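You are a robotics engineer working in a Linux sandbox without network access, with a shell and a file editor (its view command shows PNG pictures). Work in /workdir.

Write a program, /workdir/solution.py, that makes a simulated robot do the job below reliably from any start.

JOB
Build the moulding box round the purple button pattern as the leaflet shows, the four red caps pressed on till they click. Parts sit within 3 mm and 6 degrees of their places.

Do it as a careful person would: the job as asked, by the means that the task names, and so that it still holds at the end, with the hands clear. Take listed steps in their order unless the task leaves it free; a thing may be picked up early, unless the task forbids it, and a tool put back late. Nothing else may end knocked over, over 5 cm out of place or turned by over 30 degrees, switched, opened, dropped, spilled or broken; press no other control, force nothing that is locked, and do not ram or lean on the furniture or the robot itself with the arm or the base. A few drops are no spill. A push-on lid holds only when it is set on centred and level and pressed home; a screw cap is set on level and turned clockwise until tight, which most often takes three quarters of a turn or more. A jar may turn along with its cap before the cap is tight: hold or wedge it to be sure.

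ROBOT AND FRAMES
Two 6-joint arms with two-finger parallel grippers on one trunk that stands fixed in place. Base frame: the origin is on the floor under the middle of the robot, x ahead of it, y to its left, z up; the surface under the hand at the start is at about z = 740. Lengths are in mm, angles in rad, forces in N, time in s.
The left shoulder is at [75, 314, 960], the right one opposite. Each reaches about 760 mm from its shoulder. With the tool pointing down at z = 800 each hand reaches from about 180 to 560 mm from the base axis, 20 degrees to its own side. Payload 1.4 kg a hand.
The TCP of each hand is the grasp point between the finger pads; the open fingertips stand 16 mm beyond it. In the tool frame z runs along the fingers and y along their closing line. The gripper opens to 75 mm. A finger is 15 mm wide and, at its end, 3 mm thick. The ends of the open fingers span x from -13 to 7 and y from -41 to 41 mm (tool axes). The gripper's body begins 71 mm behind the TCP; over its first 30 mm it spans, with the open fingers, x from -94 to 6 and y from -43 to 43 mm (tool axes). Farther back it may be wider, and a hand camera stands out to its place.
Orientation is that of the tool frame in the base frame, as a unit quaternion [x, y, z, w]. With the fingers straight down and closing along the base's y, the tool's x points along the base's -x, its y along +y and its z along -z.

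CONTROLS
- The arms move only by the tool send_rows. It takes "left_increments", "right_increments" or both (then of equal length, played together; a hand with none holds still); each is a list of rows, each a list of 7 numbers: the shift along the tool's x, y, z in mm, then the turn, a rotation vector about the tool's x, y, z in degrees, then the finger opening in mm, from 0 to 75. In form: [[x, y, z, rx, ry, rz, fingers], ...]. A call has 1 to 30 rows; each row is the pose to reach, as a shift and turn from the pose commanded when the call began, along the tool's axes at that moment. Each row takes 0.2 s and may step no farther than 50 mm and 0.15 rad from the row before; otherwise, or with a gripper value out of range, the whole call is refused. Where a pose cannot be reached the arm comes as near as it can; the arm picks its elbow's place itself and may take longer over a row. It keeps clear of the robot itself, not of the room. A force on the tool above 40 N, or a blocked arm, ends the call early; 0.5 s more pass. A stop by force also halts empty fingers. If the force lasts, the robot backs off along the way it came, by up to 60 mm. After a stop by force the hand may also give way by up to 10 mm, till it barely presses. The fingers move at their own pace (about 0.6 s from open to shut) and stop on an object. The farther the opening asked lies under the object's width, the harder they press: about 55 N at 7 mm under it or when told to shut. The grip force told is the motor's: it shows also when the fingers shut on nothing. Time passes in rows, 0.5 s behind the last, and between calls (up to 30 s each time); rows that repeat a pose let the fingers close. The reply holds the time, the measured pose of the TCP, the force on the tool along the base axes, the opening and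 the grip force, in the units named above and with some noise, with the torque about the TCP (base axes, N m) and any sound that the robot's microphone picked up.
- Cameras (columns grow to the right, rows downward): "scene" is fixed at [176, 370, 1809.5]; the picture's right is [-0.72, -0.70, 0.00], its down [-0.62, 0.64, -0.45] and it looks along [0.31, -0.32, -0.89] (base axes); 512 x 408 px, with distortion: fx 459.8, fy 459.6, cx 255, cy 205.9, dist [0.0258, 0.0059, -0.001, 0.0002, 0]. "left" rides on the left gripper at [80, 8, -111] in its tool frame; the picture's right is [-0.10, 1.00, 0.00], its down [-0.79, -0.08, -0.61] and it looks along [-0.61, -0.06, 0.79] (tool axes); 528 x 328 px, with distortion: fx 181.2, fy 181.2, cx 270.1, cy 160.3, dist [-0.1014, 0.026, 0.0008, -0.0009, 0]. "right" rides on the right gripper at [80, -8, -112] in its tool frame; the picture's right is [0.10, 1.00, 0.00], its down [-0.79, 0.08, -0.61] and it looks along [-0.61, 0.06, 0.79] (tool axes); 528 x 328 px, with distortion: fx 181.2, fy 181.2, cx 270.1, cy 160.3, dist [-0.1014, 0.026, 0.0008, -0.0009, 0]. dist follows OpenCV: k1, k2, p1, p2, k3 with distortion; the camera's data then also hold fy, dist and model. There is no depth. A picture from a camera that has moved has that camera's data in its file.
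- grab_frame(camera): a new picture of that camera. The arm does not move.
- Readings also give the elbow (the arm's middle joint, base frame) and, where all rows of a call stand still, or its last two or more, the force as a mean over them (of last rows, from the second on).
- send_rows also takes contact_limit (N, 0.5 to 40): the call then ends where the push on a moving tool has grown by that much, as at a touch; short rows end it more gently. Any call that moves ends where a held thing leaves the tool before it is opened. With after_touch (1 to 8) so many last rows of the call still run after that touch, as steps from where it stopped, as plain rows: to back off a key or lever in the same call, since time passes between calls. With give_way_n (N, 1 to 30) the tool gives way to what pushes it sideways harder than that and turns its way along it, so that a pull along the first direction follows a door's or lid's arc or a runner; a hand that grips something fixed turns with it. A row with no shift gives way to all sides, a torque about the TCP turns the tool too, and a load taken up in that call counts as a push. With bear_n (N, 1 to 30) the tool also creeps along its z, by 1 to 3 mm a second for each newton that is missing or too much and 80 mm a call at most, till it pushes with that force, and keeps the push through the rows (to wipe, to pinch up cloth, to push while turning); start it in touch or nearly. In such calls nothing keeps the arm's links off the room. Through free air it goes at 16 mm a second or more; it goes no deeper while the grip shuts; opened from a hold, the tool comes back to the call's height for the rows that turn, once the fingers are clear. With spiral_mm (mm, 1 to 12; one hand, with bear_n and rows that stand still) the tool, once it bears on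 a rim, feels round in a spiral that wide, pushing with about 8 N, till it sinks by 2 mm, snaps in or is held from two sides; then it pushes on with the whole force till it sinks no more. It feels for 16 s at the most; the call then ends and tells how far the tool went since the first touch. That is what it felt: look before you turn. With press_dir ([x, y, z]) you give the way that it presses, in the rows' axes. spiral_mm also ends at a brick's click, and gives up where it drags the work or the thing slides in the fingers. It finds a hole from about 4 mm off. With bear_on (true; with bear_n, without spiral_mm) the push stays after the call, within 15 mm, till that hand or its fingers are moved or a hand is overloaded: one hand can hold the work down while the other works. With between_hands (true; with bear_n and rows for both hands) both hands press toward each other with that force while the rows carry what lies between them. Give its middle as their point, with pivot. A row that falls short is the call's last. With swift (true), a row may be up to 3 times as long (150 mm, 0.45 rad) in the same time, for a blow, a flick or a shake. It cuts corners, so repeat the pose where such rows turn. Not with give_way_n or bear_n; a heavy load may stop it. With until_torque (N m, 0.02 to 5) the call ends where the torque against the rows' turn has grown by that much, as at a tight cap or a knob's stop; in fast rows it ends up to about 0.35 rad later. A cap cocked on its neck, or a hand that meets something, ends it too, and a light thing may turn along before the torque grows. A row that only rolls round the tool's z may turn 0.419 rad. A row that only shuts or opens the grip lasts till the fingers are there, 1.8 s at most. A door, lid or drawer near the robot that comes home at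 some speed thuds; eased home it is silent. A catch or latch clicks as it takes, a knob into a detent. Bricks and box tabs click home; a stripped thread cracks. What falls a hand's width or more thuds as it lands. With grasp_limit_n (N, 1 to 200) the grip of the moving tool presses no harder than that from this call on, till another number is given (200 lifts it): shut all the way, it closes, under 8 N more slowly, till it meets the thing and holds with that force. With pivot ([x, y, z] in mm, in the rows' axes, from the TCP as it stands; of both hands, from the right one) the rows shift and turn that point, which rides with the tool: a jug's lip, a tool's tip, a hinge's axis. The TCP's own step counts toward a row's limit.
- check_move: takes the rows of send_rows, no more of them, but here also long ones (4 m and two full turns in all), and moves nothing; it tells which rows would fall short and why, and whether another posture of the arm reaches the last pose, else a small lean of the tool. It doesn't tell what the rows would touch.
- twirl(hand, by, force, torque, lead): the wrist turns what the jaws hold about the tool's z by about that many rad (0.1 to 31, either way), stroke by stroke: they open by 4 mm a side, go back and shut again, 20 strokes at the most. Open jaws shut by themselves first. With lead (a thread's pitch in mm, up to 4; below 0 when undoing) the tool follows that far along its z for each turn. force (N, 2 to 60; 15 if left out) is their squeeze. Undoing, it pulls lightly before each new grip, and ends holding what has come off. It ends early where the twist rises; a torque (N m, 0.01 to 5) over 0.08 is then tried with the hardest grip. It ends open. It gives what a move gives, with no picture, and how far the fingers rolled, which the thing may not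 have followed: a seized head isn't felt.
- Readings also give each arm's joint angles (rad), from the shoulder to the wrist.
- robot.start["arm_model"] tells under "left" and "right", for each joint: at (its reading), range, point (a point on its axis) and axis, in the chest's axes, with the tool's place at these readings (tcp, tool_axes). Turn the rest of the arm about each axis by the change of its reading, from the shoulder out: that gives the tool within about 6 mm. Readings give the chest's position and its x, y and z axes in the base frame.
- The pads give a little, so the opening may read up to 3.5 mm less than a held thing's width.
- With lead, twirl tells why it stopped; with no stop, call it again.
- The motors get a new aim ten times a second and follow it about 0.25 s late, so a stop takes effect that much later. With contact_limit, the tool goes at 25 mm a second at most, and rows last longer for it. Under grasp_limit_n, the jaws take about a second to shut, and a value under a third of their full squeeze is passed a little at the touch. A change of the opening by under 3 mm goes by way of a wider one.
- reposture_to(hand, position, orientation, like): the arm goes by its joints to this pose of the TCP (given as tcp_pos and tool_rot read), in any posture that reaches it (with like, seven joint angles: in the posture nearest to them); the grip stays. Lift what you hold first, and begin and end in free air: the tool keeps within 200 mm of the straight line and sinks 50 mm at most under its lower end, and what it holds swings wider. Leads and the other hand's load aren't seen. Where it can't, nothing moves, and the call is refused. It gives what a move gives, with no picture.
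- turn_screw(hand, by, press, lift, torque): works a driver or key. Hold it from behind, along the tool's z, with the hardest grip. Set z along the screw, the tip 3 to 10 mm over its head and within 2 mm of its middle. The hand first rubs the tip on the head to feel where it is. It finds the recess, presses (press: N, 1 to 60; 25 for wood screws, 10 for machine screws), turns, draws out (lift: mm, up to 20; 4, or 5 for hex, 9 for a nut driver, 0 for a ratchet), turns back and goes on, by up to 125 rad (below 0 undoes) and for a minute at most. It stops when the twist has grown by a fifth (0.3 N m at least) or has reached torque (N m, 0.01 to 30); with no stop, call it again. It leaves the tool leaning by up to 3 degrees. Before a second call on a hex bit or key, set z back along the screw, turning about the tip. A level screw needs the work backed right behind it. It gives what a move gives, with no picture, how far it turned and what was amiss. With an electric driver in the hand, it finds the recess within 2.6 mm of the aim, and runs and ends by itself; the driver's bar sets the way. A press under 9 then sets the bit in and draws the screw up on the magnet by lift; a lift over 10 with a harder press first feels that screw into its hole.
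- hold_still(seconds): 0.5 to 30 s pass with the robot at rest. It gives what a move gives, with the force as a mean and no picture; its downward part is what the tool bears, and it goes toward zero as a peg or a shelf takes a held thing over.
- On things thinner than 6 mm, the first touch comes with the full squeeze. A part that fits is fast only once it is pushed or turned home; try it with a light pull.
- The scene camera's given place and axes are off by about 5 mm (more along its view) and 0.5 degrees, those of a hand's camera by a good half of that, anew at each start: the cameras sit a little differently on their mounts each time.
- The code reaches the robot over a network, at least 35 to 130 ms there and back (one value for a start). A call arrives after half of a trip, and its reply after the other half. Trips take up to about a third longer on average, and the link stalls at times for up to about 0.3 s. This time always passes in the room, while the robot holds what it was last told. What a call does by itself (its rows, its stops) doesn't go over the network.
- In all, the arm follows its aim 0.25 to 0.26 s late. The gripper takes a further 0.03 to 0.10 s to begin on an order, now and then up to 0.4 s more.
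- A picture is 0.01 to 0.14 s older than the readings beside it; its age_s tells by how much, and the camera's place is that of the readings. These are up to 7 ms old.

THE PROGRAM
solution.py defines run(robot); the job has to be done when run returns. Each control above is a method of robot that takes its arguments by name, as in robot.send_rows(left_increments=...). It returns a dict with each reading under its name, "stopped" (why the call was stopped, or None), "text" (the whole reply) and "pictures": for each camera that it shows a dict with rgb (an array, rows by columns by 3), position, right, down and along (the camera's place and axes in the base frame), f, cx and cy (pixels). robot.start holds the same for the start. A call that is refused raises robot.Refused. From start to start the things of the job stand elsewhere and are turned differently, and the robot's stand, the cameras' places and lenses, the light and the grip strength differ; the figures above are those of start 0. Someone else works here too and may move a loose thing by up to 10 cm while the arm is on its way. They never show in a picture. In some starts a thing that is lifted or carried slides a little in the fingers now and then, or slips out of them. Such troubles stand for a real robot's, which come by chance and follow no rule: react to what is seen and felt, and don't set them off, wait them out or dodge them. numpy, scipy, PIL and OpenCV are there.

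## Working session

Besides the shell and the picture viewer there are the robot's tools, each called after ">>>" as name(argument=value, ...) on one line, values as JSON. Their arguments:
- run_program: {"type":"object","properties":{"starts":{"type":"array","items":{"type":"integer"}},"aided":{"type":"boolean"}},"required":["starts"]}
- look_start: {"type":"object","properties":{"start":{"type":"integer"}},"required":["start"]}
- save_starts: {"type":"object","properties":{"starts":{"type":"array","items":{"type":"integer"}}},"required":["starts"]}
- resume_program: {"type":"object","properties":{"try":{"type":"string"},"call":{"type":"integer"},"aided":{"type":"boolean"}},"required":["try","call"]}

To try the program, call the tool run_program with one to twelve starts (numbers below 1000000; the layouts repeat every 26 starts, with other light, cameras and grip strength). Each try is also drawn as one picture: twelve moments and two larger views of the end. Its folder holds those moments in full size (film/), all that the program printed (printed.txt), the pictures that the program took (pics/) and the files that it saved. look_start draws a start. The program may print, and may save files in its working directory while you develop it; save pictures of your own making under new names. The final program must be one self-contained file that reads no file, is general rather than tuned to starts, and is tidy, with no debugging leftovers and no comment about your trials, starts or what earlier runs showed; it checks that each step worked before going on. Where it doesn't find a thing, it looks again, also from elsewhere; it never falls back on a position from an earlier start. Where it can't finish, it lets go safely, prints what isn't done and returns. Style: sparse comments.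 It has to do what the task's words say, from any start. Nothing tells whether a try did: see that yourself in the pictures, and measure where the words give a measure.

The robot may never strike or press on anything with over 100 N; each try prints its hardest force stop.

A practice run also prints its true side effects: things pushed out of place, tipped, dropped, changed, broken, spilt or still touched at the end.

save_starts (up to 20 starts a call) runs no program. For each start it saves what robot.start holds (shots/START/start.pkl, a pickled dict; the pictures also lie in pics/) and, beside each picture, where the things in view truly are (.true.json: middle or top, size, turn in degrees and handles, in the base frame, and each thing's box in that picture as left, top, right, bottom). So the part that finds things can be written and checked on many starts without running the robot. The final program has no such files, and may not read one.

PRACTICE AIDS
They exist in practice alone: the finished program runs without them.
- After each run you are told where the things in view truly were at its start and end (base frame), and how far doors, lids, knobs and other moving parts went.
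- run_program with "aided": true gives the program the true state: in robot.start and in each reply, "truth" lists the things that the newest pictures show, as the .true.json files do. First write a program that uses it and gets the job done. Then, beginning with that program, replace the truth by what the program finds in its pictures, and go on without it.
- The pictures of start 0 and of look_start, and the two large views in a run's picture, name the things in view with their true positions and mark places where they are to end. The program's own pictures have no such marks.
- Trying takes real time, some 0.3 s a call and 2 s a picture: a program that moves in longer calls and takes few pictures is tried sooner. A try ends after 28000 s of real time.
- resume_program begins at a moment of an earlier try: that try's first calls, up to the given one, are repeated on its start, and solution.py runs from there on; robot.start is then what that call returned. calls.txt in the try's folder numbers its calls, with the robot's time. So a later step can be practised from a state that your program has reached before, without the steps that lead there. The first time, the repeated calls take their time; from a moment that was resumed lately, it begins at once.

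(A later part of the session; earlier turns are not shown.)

```bash
cd /workdir; ls; ls src w runs | head -100; wc -l src/*.py; cat w/build.sh
```

```text
__pycache__
pics
runs
shots
solution.py
src
start0
w
runs:
003_start3
004_start0
005_start0
005_start11
005_start3
006_start0
007_start0
008_start1
008_start7
009_start0
010_start0
011_start0
012_start0

src:
1_geom.py
2_shapes.py
3_kit.py
4_vision.py
5_bench.py
6_arm.py
7_cell.py
8_plan.py
x_log.py

w:
a.png
a0.png
a1.py
a13.png
a2.py
a3.py
b.png
ba.py
build.sh
dev.py
e1.py
e2.py
fit0.py
fric.py
layouts.pkl
located.pkl
m0.png
m1.png
m2.png
models0.py
mont.py
o1
o2
old
p1.py
par.pkl
plot.py
reach.py
stats.pkl
t.py
t2.py
t3.py
t4.py
t5.py
t6.py
  202 src/1_geom.py
  169 src/2_shapes.py
  138 src/3_kit.py
  312 src/4_vision.py
  178 src/5_bench.py
  283 src/6_arm.py
  114 src/7_cell.py
  196 src/8_plan.py
   37 src/x_log.py
 1629 total
cat src/[1-9]_*.py src/x_log.py $1 > solution.py; python3 -m py_compile solution.py && wc -l solution.py
```

```bash
cd /workdir; cat src/1_geom.py src/2_shapes.py src/3_kit.py
```

```text
import functools
import itertools
import math

import cv2
import numpy as np
from scipy.spatial import ConvexHull
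from scipy.spatial.transform import Rotation

X, Y, Z = np.eye(3)
SIDES = ("left", "right")


# ---------------------------------------------------------------- frames

def norm(v):
    return float(np.linalg.norm(v))


def unit(v):
    v = np.asarray(v, float)
    return v / np.maximum(np.linalg.norm(v, axis=-1, keepdims=True), 1e-12)


def rotation(vec):
    return cv2.Rodrigues(np.asarray(vec, float).reshape(3, 1))[0]


def rotvec(R):
    return Rotation.from_matrix(R).as_rotvec()


def turn(axis, degrees):
    return rotation(unit(axis) * math.radians(degrees))


def frame(p=(0, 0, 0), R=None):
    T = np.eye(4)
    T[:3, 3] = p
    if R is not None:
        T[:3, :3] = R
    return T


def inverse(T):
    return frame(-T[:3, :3].T @ T[:3, 3], T[:3, :3].T)


def apply(T, points):
    return np.asarray(points, float) @ T[:3, :3].T + T[:3, 3]


def shifted(T, offset):
    return frame(T[:3, 3] + offset, T[:3, :3])


def nudged(T, d):
    """T shifted by d[:3] and turned by d[3:] about its own origin, in the parent's axes."""
    return frame(T[:3, 3] + d[:3], rotation(d[3:]) @ T[:3, :3])


def gap(T, start):
    """The nudge that takes start to T."""
    return np.r_[T[:3, 3] - start[:3, 3], rotvec(T[:3, :3] @ start[:3, :3].T)]


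def pivoted(about, d):
    """The motion that shifts a point by d[:3] and turns all else about it by d[3:]."""
    return frame(about + d[:3], rotation(d[3:])) @ frame(-np.asarray(about))


def spread_of(shift, degrees):
    """Covariance of a nudge from its standard deviations."""
    return np.diag(np.r_[np.ones(3) * shift, np.ones(3) * np.radians(degrees)] ** 2)


def twice(R):
    return np.kron(np.eye(2), R)


def skew(v):
    return np.array([[0, -v[2], v[1]], [v[2], 0, -v[0]], [-v[1], v[0], 0.0]])


def angle(a, b):
    return math.degrees(math.acos(np.clip(unit(a) @ unit(b), -1, 1)))


def wrap(degrees):
    return (degrees + 180) % 360 - 180


def heading(v):
    return math.degrees(math.atan2(v[1], v[0]))


def swing(a, b):
    """The shortest rotation that takes direction a to direction b."""
    axis = np.cross(a, b)
    if norm(axis) < 1e-9:
        axis = np.cross(a, X if abs(unit(a)[0]) < 0.9 else Y)
    return turn(axis, angle(a, b))


def tool_down(azimuth, lean=0.0, roll=0.0):
    """Fingers down, spun by roll, then leant so that their tips point out along the azimuth."""
    return turn(Z, azimuth) @ turn(Y, -lean) @ turn(Z, roll) @ np.diag([-1.0, 1.0, -1.0])


# ---------------------------------------------------------------- kinematics

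class Kinematics:
    """Closed-form model of one arm: yaw, three pitches, wrist yaw and roll."""

    JOINTS = [0, 1, 3, 4, 5, 6]
    STRAIGHT = np.array([0, math.pi / 2, 0, 0, math.pi / 2, 0])

    def __init__(self, model, chest):
        T, points, axes = np.eye(4), [], []
        for j, q in zip(self.JOINTS, self.STRAIGHT):
            point, axis = np.add(model["point"][j], chest), unit(model["axis"][j])
            points.append(apply(T, point))
            axes.append(T[:3, :3] @ axis)
            R = rotation(axis * (q - model["at"][j]))
            T = T @ frame(point - R @ point, R)
        tcp = apply(T, np.add(model["tcp"], chest))
        self.low, self.high = np.array(model["range"])[self.JOINTS].T
        self.base = np.array([points[0][0], points[0][1], points[1][2]])
        self.offset = points[1][0] - points[0][0]
        self.upper = points[2][0] - points[1][0]
        fore = points[3] - points[2]
        self.fore, self.crook = math.hypot(fore[0], fore[2]), math.atan2(fore[2], fore[0])
        self.link = points[4][0] - points[3][0]
        self.hand = np.array([points[3][2] - tcp[2], 0, tcp[0] - points[4][0]])
        self.signs = np.sign([axes[0][2], axes[4][2], axes[5][0]])

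    def chain(self, q):
        """The tool's pose, and a point on each joint's axis with that axis."""
        yaw = self.signs[0] * q[0]
        out, across = np.array([math.cos(yaw), math.sin(yaw), 0]), np.array([-math.sin(yaw), math.cos(yaw), 0])
        pitch = q[1] - math.pi / 2 + np.array([0, q[2] - self.crook, q[2] + q[3]])
        links = np.cos(pitch)[:, None] * out - np.sin(pitch)[:, None] * Z
        shoulder = self.base + self.offset * out
        elbow, wrist, knuckle = shoulder + np.cumsum(links * [[self.upper], [self.fore], [self.link]], axis=0)
        up = math.sin(pitch[2]) * out + math.cos(pitch[2]) * Z
        side, roll = self.signs[1] * (q[4] - math.pi / 2), self.signs[2] * q[5]
        z = math.cos(side) * links[2] + math.sin(side) * across
        y = math.cos(side) * across - math.sin(side) * links[2]
        R = np.array([math.sin(roll) * y - math.cos(roll) * up, math.cos(roll) * y + math.sin(roll) * up, z]).T
        points = np.array([self.base, shoulder, elbow, wrist, knuckle, knuckle])
        axes = np.array([self.signs[0] * Z, across, across, across, self.signs[1] * up, self.signs[2] * z])
        return frame(knuckle + R @ self.hand, R), points, axes

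    def pose(self, q):
        return self.chain(q)[0]

    def jacobian(self, q):
        T, points, axes = self.chain(q)
        return np.vstack([np.cross(axes, T[:3, 3] - points).T, axes.T])

    def solve(self, T, least_bend=0.0):
        """Joint angles for one pose or a stack of poses; the arm stretches toward one too far."""
        R, x, z = T[..., :3, :3], T[..., :3, 0], T[..., :3, 2]
        knuckle = T[..., :3, 3] - R @ self.hand - self.base
        yaw = np.arctan2(knuckle[..., 1], knuckle[..., 0])
        out = np.stack([np.cos(yaw), np.sin(yaw), 0 * yaw], -1)
        across = np.stack([-np.sin(yaw), np.cos(yaw), 0 * yaw], -1)
        side = np.arcsin(np.clip((z * across).sum(-1), -1, 1))
        pitch = np.arctan2(-z[..., 2], (z * out).sum(-1))
        up = np.sin(pitch)[..., None] * out + np.cos(pitch)[..., None] * Z
        roll = np.arctan2((T[..., :3, 1] * up).sum(-1), -(x * up).sum(-1))
        r = np.hypot(knuckle[..., 0], knuckle[..., 1]) - self.offset - self.link * np.cos(pitch)
        drop = -knuckle[..., 2] - self.link * np.sin(pitch)
        cosine = (r * r + drop * drop - self.upper ** 2 - self.fore ** 2) / (2 * self.upper * self.fore)
        bend = np.arccos(np.clip(cosine, -1, math.cos(least_bend)))
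        upper = np.arctan2(drop, r) - np.arctan2(self.fore * np.sin(bend), self.upper + self.fore * np.cos(bend))
        elbow = bend + self.crook
        return np.stack([self.signs[0] * yaw, upper + math.pi / 2, elbow, pitch - upper - elbow,
                         self.signs[1] * side + math.pi / 2, self.signs[2] * roll], -1)

    def slack(self, q):
        """How far (rad) the posture is from the nearest joint limit or the stretched elbow."""
        room = np.minimum(q - self.low, self.high - q)
        room[..., 2] = np.minimum(room[..., 2], (q[..., 2] - self.crook) / 3)
        return room.min(-1)

    def loads(self, q):
        """Rough torques (N m) of the arm's own weight on its joints."""
        T, points, axes = self.chain(q)
        centres = np.vstack([(points[1:4] + points[2:5]) / 2, points[4] + 60 * T[:3, 2]])
        levers = (np.cross(centres - points[:, None], -Z) * axes[:, None]).sum(-1)
        return (levers * (np.arange(4) >= np.minimum(np.arange(6) - 1, 3)[:, None])) @ [0.012, 0.009, 0.004, 0.008]

    def refine(self, q, T):
        """Joint angles that agree both with rounded readings and with the pose read."""
        weight = np.array([10.0] * 3 + [1200.0] * 3)
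        J = self.jacobian(q) * weight[:, None]
        return q + np.linalg.solve(J.T @ J + np.eye(6) / 0.0006 ** 2, J.T @ (gap(T, self.pose(q)) * weight))

    def joints_of(self, reply, side):
        T = frame(reply[side + "_tcp_pos"], Rotation.from_quat(reply[side + "_tool_rot"]).as_matrix())
        return self.refine(np.array(reply[side + "_joint angles"])[self.JOINTS], T)


# ---------------------------------------------------------------- shapes

COLOURS = {
    "table": (158, 155, 149), "board": (170, 143, 115), "wood": (205, 165, 108), "plate": (235, 224, 206),
    "paper": (240, 229, 210), "post": (102, 101, 99), "steel": (145, 139, 130), "finger": (48, 46, 44),
    "red": (230, 72, 58), "green": (82, 160, 75), "yellow": (240, 200, 55), "blue": (95, 142, 188),
    "purple": (168, 124, 196), "grey": (120, 121, 121), "hole": (25, 25, 25),
}
STUFF = list(COLOURS)
PALETTE = np.array(list(COLOURS.values()), float)


class Solid:
    """The convex hull of some points. Only marked solids are matched against pictures."""

    def __init__(self, points, stuff, marked=True):
        hull = ConvexHull(points)
        points = np.asarray(points, float)
        same = np.abs(hull.equations[:, None] - hull.equations).max(-1) < 1e-5
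        first, face = np.unique(same.argmax(1), return_inverse=True)
        self.planes = hull.equations[first]
        self.corners = points[hull.vertices]
        edges = [(*np.delete(hull.simplices[i], k), face[i], face[n])
                 for i, row in enumerate(hull.neighbors) for k, n in enumerate(row) if face[i] < face[n]]
        edges = np.array(edges)
        self.ends, self.faces = points[edges[:, :2]], self.planes[edges[:, 2:]]
        self.stuff, self.marked = STUFF.index(stuff), marked
        self.centre = (self.corners.min(0) + self.corners.max(0)) / 2
        self.radius = np.linalg.norm(self.corners - self.centre, axis=1).max()

    def skin(self, spacing):
        """Points about evenly spread over the corners, edges and faces."""
        points = [self.corners]
        points += [np.linspace(a, b, math.ceil(norm(b - a) / spacing) + 1) for a, b in self.ends]
        grid = np.stack(np.meshgrid(*map(np.arange, self.corners.min(0), self.corners.max(0), [spacing] * 3)), -1)
        grid = grid.reshape(-1, 3)
        height = grid @ self.planes[:, :3].T + self.planes[:, 3]
        under = (height.max(1) < 0) & (height.max(1) > -spacing)
        points.append((grid - height.max(1)[:, None] * self.planes[height.argmax(1), :3])[under])
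        points = np.vstack(points)
        return points[np.sort(np.unique(np.round(points / (0.7 * spacing)), axis=0, return_index=True)[1])]


def box(x, y, z, stuff, bevel=0.0, marked=True):
    corners = np.array(list(itertools.product(x, y, z)), float)
    inward = np.sign(corners.mean(0) - corners) * bevel
    return Solid(np.vstack([corners + inward * (1 - axis) for axis in np.eye(3)]), stuff, marked)


def lathe(profile, stuff, at=(0, 0, 0), facets=24, marked=True):
    a = np.arange(facets) * 2 * math.pi / facets
    grow = 1 + (1 - math.cos(math.pi / facets)) * 2 / 3
    rings = [np.c_[r * grow * np.cos(a), r * grow * np.sin(a), z + 0 * a] for r, z in profile]
    return Solid(np.vstack(rings) + at, stuff, marked)


class Shape:
    """A rigid union of convex solids."""

    def __init__(self, solids):
        self.solids = solids
        self.centres = np.array([s.centre for s in solids])
        self.radii = np.array([s.radius for s in solids])
        self.stuffs = np.array([s.stuff for s in solids])
        self.corners = np.vstack([s.corners for s in solids])
        marked = [s for s in solids if s.marked]
        self.ends = np.vstack([s.ends for s in marked] + [np.zeros((0, 2, 3))])
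        self.faces = np.vstack([s.faces for s in marked] + [np.zeros((0, 2, 4))])
        self.owner = np.repeat([i for i, s in enumerate(solids) if s.marked], [len(s.ends) for s in marked]).astype(int)

    def cast(self, origin, rays):
        """Distance, solid and surface normal of each unit ray's first hit."""
        depth, which, normal = np.full(len(rays), np.inf), np.zeros(len(rays), int), np.zeros((len(rays), 3))
        offset = self.centres - origin
        along = rays @ offset.T
        near = ((offset ** 2).sum(1) - along ** 2 < self.radii ** 2) & (along > -self.radii)
        for k in np.flatnonzero(near.any(0)):
            rows, planes = np.flatnonzero(near[:, k]), self.solids[k].planes
            slope = rays[rows] @ planes[:, :3].T
            slope[np.abs(slope) < 1e-9] = 1e-9
            t = -(planes[:, :3] @ origin + planes[:, 3]) / slope
            entries = np.where(slope < 0, t, -np.inf)
            entry = entries.max(1)
            hit = (entry < np.where(slope > 0, t, np.inf).min(1)) & (entry > 0) & (entry < depth[rows])
            rows = rows[hit]
            depth[rows], which[rows], normal[rows] = entry[hit], k, planes[entries[hit].argmax(1), :3]
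        return depth, which, normal

    def outline(self, eye):
        """Edges that are silhouettes or sharp creases from this point of view."""
        front = self.faces[:, :, :3] @ eye + self.faces[:, :, 3] > 0
        sharp = (self.faces[:, 0, :3] * self.faces[:, 1, :3]).sum(1) < 0.5
        keep = (front[:, 0] != front[:, 1]) | (front[:, 0] & sharp)
        return self.ends[keep], self.owner[keep]

    def clearance(self, points, reach):
        """A lower bound on each point's distance from the shape; negative inside, reach at most."""
        result = np.full(len(points), float(reach))
        apart = (points ** 2).sum(1)[:, None] - 2 * points @ self.centres.T + (self.centres ** 2).sum(1)
        near = apart < (self.radii + reach) ** 2
        for k in np.flatnonzero(near.any(0)):
            rows, planes = np.flatnonzero(near[:, k]), self.solids[k].planes
            result[rows] = np.minimum(result[rows], (points[rows] @ planes[:, :3].T + planes[:, 3]).max(1))
        return result


class Body:
    def __init__(self, shape, pose=np.eye(4), marked=False):
        self.shape, self.pose, self.marked = shape, pose, marked

    def moved(self, motion):
        return Body(self.shape, motion @ self.pose, self.marked)


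class Ground:
    """A height map of the bench, in 1 mm cells."""

    CORNER, SIZE = np.array([-400, -640]), (780, 1240)
    MARGINS = (0, 2, 4, 7, 12, 22)

    def __init__(self, bodies, under=None):
        self.height = np.full(self.SIZE, TABLE, np.float32) if under is None else under.height.copy()
        for body in bodies:
            for solid in body.shape.solids:
                self.stamp(solid, body.pose)

    def stamp(self, solid, pose):
        corners = apply(pose, solid.corners)[:, :2] - self.CORNER
        low = np.clip(np.floor(corners.min(0)), 0, self.SIZE).astype(int)
        high = np.clip(np.ceil(corners.max(0)) + 1, 0, self.SIZE).astype(int)
        x, y = np.arange(low[0], high[0])[:, None] + self.CORNER[0], np.arange(low[1], high[1]) + self.CORNER[1]
        top, bottom = np.full(high - low, np.inf), np.full(high - low, -np.inf)
        for a, b, c, d in solid.planes @ inverse(pose):
            c = c if abs(c) > 1e-6 else 1e-6
            level = (0.01 - a * x - b * y - d) / c
            top, bottom = (np.minimum(top, level), bottom) if c > 0 else (top, np.maximum(bottom, level))
        cells = self.height[low[0]:high[0], low[1]:high[1]]
        np.maximum(cells, np.where(top >= bottom, top, TABLE), out=cells)

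    def grown(self):
        maps = [self.height]
        for step in np.diff(self.MARGINS):
            maps.append(cv2.dilate(maps[-1], cv2.getStructuringElement(cv2.MORPH_ELLIPSE, (2 * step + 1,) * 2)))
        return np.stack(maps, -1).reshape(-1, len(maps))

    def shrunk(self):
        return cv2.erode(self.height, np.ones((3, 3))).ravel()

    def cells(self, points):
        ij = np.clip((points[..., :2] - self.CORNER + 0.5).astype(int), 0, np.subtract(self.SIZE, 1))
        return ij[..., 0] * self.SIZE[1] + ij[..., 1]

    def clearance(self, points):
        """How far each point is from what stands on the bench, 24 mm at most."""
        above = points[..., 2:].astype(np.float32) - self.grown[self.cells(points)]
        return np.minimum(above, np.float32(self.MARGINS) * 1.05 + 0.9).max(-1)

    def lift(self, points):
        """How far each set of points must rise, or may sink, to rest on the bench."""
        return (self.shrunk[self.cells(points)] - points[..., 2]).max(-1)


def placed(poses, points):
    """The points as each of a stack of poses puts them."""
    return points @ np.swapaxes(poses[..., :3, :3], -1, -2) + poses[..., None, :3, 3]


# ---------------------------------------------------------------- the kit
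# All places are in the base's frame: its middle at board level, x toward the leaflet, y toward the wall racks.

BENCH_LEVEL, TABLE, PLATE, POCKET, POST, STUD, WALL, NOTCH = 749.0, -9.0, 20.0, 16.0, 68.0, 7.0, 47.5, 41.0
POSTS = [(52, 68), (52, -68), (-52, 68), (-52, -68)]
PEGS = [(0, 54), (0, -54)]
RACKS, RACK_Y = {"short wall": (-90, -30), "notched wall": (30, 90)}, 245
PINCH = np.array([0, 0, 9.0])
QUARTERS = list(itertools.product((-1, 1), (-1, 1)))


def board_shape():
    solids = [box((-200, 330), (-370, 370), (TABLE, 0), "board"),
              box((-230, 700), (-800, 800), (-40, TABLE), "table", marked=False),
              box((27, 63), (-218, -182), (0, 26), "wood"),
              Solid([(x + d, y, z) for x, z in ((132.8, 5.6), (283.1, 268.4)) for y in (-210, 210) for d in (0, 2)],
                    "paper")]
    for s, t in QUARTERS:
        solids.append(box((s * 86, s * 96), (t * 76, t * 111), (0, 8), "wood"))
        solids.append(box((s * 61, s * 96), (t * 101, t * 111), (0, 8), "wood"))
    for name, half in (("short wall", 35), ("notched wall", 50)):
        for x, s in itertools.product(RACKS[name], (-1, 1)):
            solids.append(box((x + s * 4, x + s * 12), (RACK_Y - half, RACK_Y + half), (0, 12), "wood"))
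    return Shape(solids)


def base_shape():
    def peg(x, y, z):
        return lathe([(3, z), (3, z + STUD - 1.5), (1.8, z + STUD)], "steel", (x, y, 0), 8, marked=False)

    solids = [box((-85, 85), (-100, 100), (0, POCKET), "plate")] + [peg(x, y, PLATE) for x, y in PEGS]
    for s in (-1, 1):
        solids.append(box((s * 27.6, s * 85), (-100, 100), (0, PLATE), "plate"))
        solids.append(box((-85, 85), (s * 40.6, s * 100), (0, PLATE), "plate"))
    for x, y in POSTS:
        solids.append(peg(x, y, POST))
        for along_x, along_y in (((-5, 12), (-5, 12)), ((3.55, 12), (-12, 12)), ((-12, 12), (3.55, 12)),
                                 ((-12, -3.55), (-12, -3.55))):
            solids.append(box(x + np.sign(x) * np.array(along_x), y + np.sign(y) * np.array(along_y),
                              (PLATE, POST), "post"))
    return Shape(solids)


def finger_solids(width):
    slices = [(15.3, 3.0, -6, -0.2), (-8.8, 7.0, -28.3, 0.7), (-50, 24, -60, 2.2), (-62, 27, -94, 2.2)]
    return [Solid([(x, s * (width / 2 + y), z) for z, outer, back, inner in slices[i:i + 2]
                   for x in (5.7, back) for y in (inner, outer)], "finger", marked=i < 2)
            for i in range(3) for s in (-1, 1)]


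PALM = box((-94, 8), (-50, 50), (-170, -62), "finger", marked=False)
HAND_CAMERA = [box((66, 102), (-24, 24), (-134, -96), "finger", 8, False),
               box((8, 80), (-12, 12), (-165, -112), "finger", 4, False)]


@functools.lru_cache(None)
def hand_shape(half_millimetres):
    return Shape(finger_solids(half_millimetres / 2) + [PALM])


@functools.lru_cache(None)
def hand_points(width):
    """Points on the hand, with the room that each should keep."""
    spacings = [4, 4, 9, 9, 18, 18, 25, 12, 20]
    points = np.vstack([s.skin(d) for s, d in zip(finger_solids(width) + [PALM] + HAND_CAMERA, spacings)])
    return points, np.interp(-points[:, 2], [0, 60], [1.0, 5.0])


class Kind:
    """A sort of part. Its frame stands in the middle of its foot, with x along its length.

    grips: (centre, closing axis, width, cost). rock: how far (degrees) the jaws may be aslant when they take it.
    entry: the height from which it is let into its seat. lets: (height, roll, pitch, cost) at which it may be let go.
    """

    def __init__(self, name, solids, middle, spins, rests, grips, rock, entry, lets):
        self.name, self.shape, self.middle = name, Shape(solids), np.array([0, 0, middle])
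        self.grips, self.rock, self.entry = grips, rock, entry
        self.colour = STUFF[solids[0].stuff]
        self.radius = np.linalg.norm(self.shape.corners - self.middle, axis=1).max()
        self.points = np.vstack([s.skin(min(6, self.radius / 4)) for s in solids if s.marked])
        self.round = spins > 2
        self.spins = np.array([frame(R=turn(Z, a)) for a in np.arange(spins) * 360 / spins])
        self.rests = [np.eye(3)] + [turn(axis, degrees) for axis, degrees in rests]
        self.lets = np.unique(np.vstack([np.array([(0, 0, 0, 0)] + lets) * [1, s, s, 1] for s in (-1, 1)]), axis=0)

    def grasps(self):
        """Tool poses in the part's frame, with the width and the cost of each."""
        rows = []
        for (centre, axis, width, cost), lean in itertools.product(self.grips, range(-180, 180, 6)):
            for y in (axis, -axis):
                z = -Z if y[2] == 0 else Y
                pose = frame(centre, turn(y, lean) @ np.array([np.cross(y, z), y, z]).T) @ frame(-PINCH)
                points, room = hand_points(round(width + 6))
                if (self.shape.clearance(apply(pose, points), 8) > room).all():
                    rows.append((pose, width, cost))
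        return tuple(map(np.array, zip(*rows)))


def kit():
    over, side = (X, 180), (X, 90)
    relief = [Solid([(x, y, z) for x, y in ((-29, -11), (-29, 11), (-9, 0)) for z in (16, 18)], "purple", False),
              box((8, 15), (-11, 11), (16, 18), "purple", marked=False),
              box((20, 27), (-11, 11), (16, 18), "purple", marked=False)]
    wall_lets = [(8, 0, 0, 0.6), (16, 0, 0, 1), (16, 2, 0, 1.6), (30, 3.5, 0, 3), (38, 7, 0, 5)]
    pitches = [(0, 0, 5, 1), (0, 0, 10, 3)]
    kinds = [
        Kind("pattern", [box((-40, 40), (-27, 27), (0, 16), "purple", 0.6)] + relief, 8, 1, [over, side, (X, -90)],
             [((x, 0, z), Y, 54, abs(x) / 30 + (z > 14) * 0.3) for x in (-24, -12, 0, 12, 24) for z in (14, 16)],
             10, 4, [(0, 4, 0, 0.7), (0, 8, 0, 2), (0, 12, 0, 4)]),
        Kind("cone", [lathe([(8, 0), (8, 13), (5, 20)], "green")], 10, 36, [side, over],
             [((0, 0, z), Y, 16, cost) for z, cost in ((8, 0.5), (11, 0), (13, 0.3), (15, 1), (17, 2))],
             12, STUD, pitches + [(2.5, 0, 0, 1), (2.5, 0, 5, 2)]),
        Kind("notched wall", [box((-62.5, 62.5), (-3, 3), (0, NOTCH), "blue")]
             + [box((s * 16, s * 62.5), (-3, 3), (0, WALL), "blue") for s in (-1, 1)], 23, 2, [side, over],
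             [((x, 0, z), Y, 6, abs(x) / 40 + (z > 30) * 0.2) for x in (-24, -12, 0, 12, 24) for z in (29, 36)]
             + [((x, 0, z), X, 46.5, 1 + (z - 50) / 2) for x in (-39.25, 39.25) for z in (50, 51.5)], 18, WALL, wall_lets),
        Kind("short wall", [box((-46.5, 46.5), (-3, 3), (0, WALL), "blue")], 23.7, 2, [side, (Y, 90)],
             [((x, 0, z), Y, 6, abs(x) / 40 + (z - 36) / 20) for x in (-30, -20, -10, 0, 10, 20, 30) for z in (36, 43)],
             18, WALL, wall_lets),
        Kind("cap", [lathe([(14, 0), (14, 12.7), (12.7, 14)], "red")], 7, 36, [over, side],
             [((0, 0, z), Y, 28, cost) for z, cost in ((3, 1), (7, 0.6), (11, 0), (12.5, 0.4))], 12, STUD, pitches),
        Kind("bridge", [box((-66, 66), (-15, 15), (4, 21), "grey")]
             + [box((s * 57, s * 66), (-15, 15), (0, 21), "grey") for s in (-1, 1)]
             + [lathe([(7, 3.9), (7, 21.1)], "hole", facets=16)], 12, 2, [side, over],
             [((x, 0, z), Y, 30, abs(x) / 30 + (z - 14) / 10) for x in (-30, -15, 0, 15, 30) for z in (14, 18)],
             24, 11, [(0, 5, 0, 1), (0, 10, 0, 3)]),
        Kind("pin", [lathe([(5, 0), (6, 2), (6, 50)], "yellow", facets=16),
                     lathe([(6, 48), (13, 59), (13, 71)], "yellow")], 52, 36, [side, over],
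             [((0, 0, z), Y, 26, cost) for z, cost in ((66, 0), (68, 0.3))], 12, 45, [(10, 0, 0, 0.5), (20, 0, 0, 1)]),
    ]
    return {kind.name: kind for kind in kinds}


BOARD, BASE, KINDS = board_shape(), base_shape(), kit()
```

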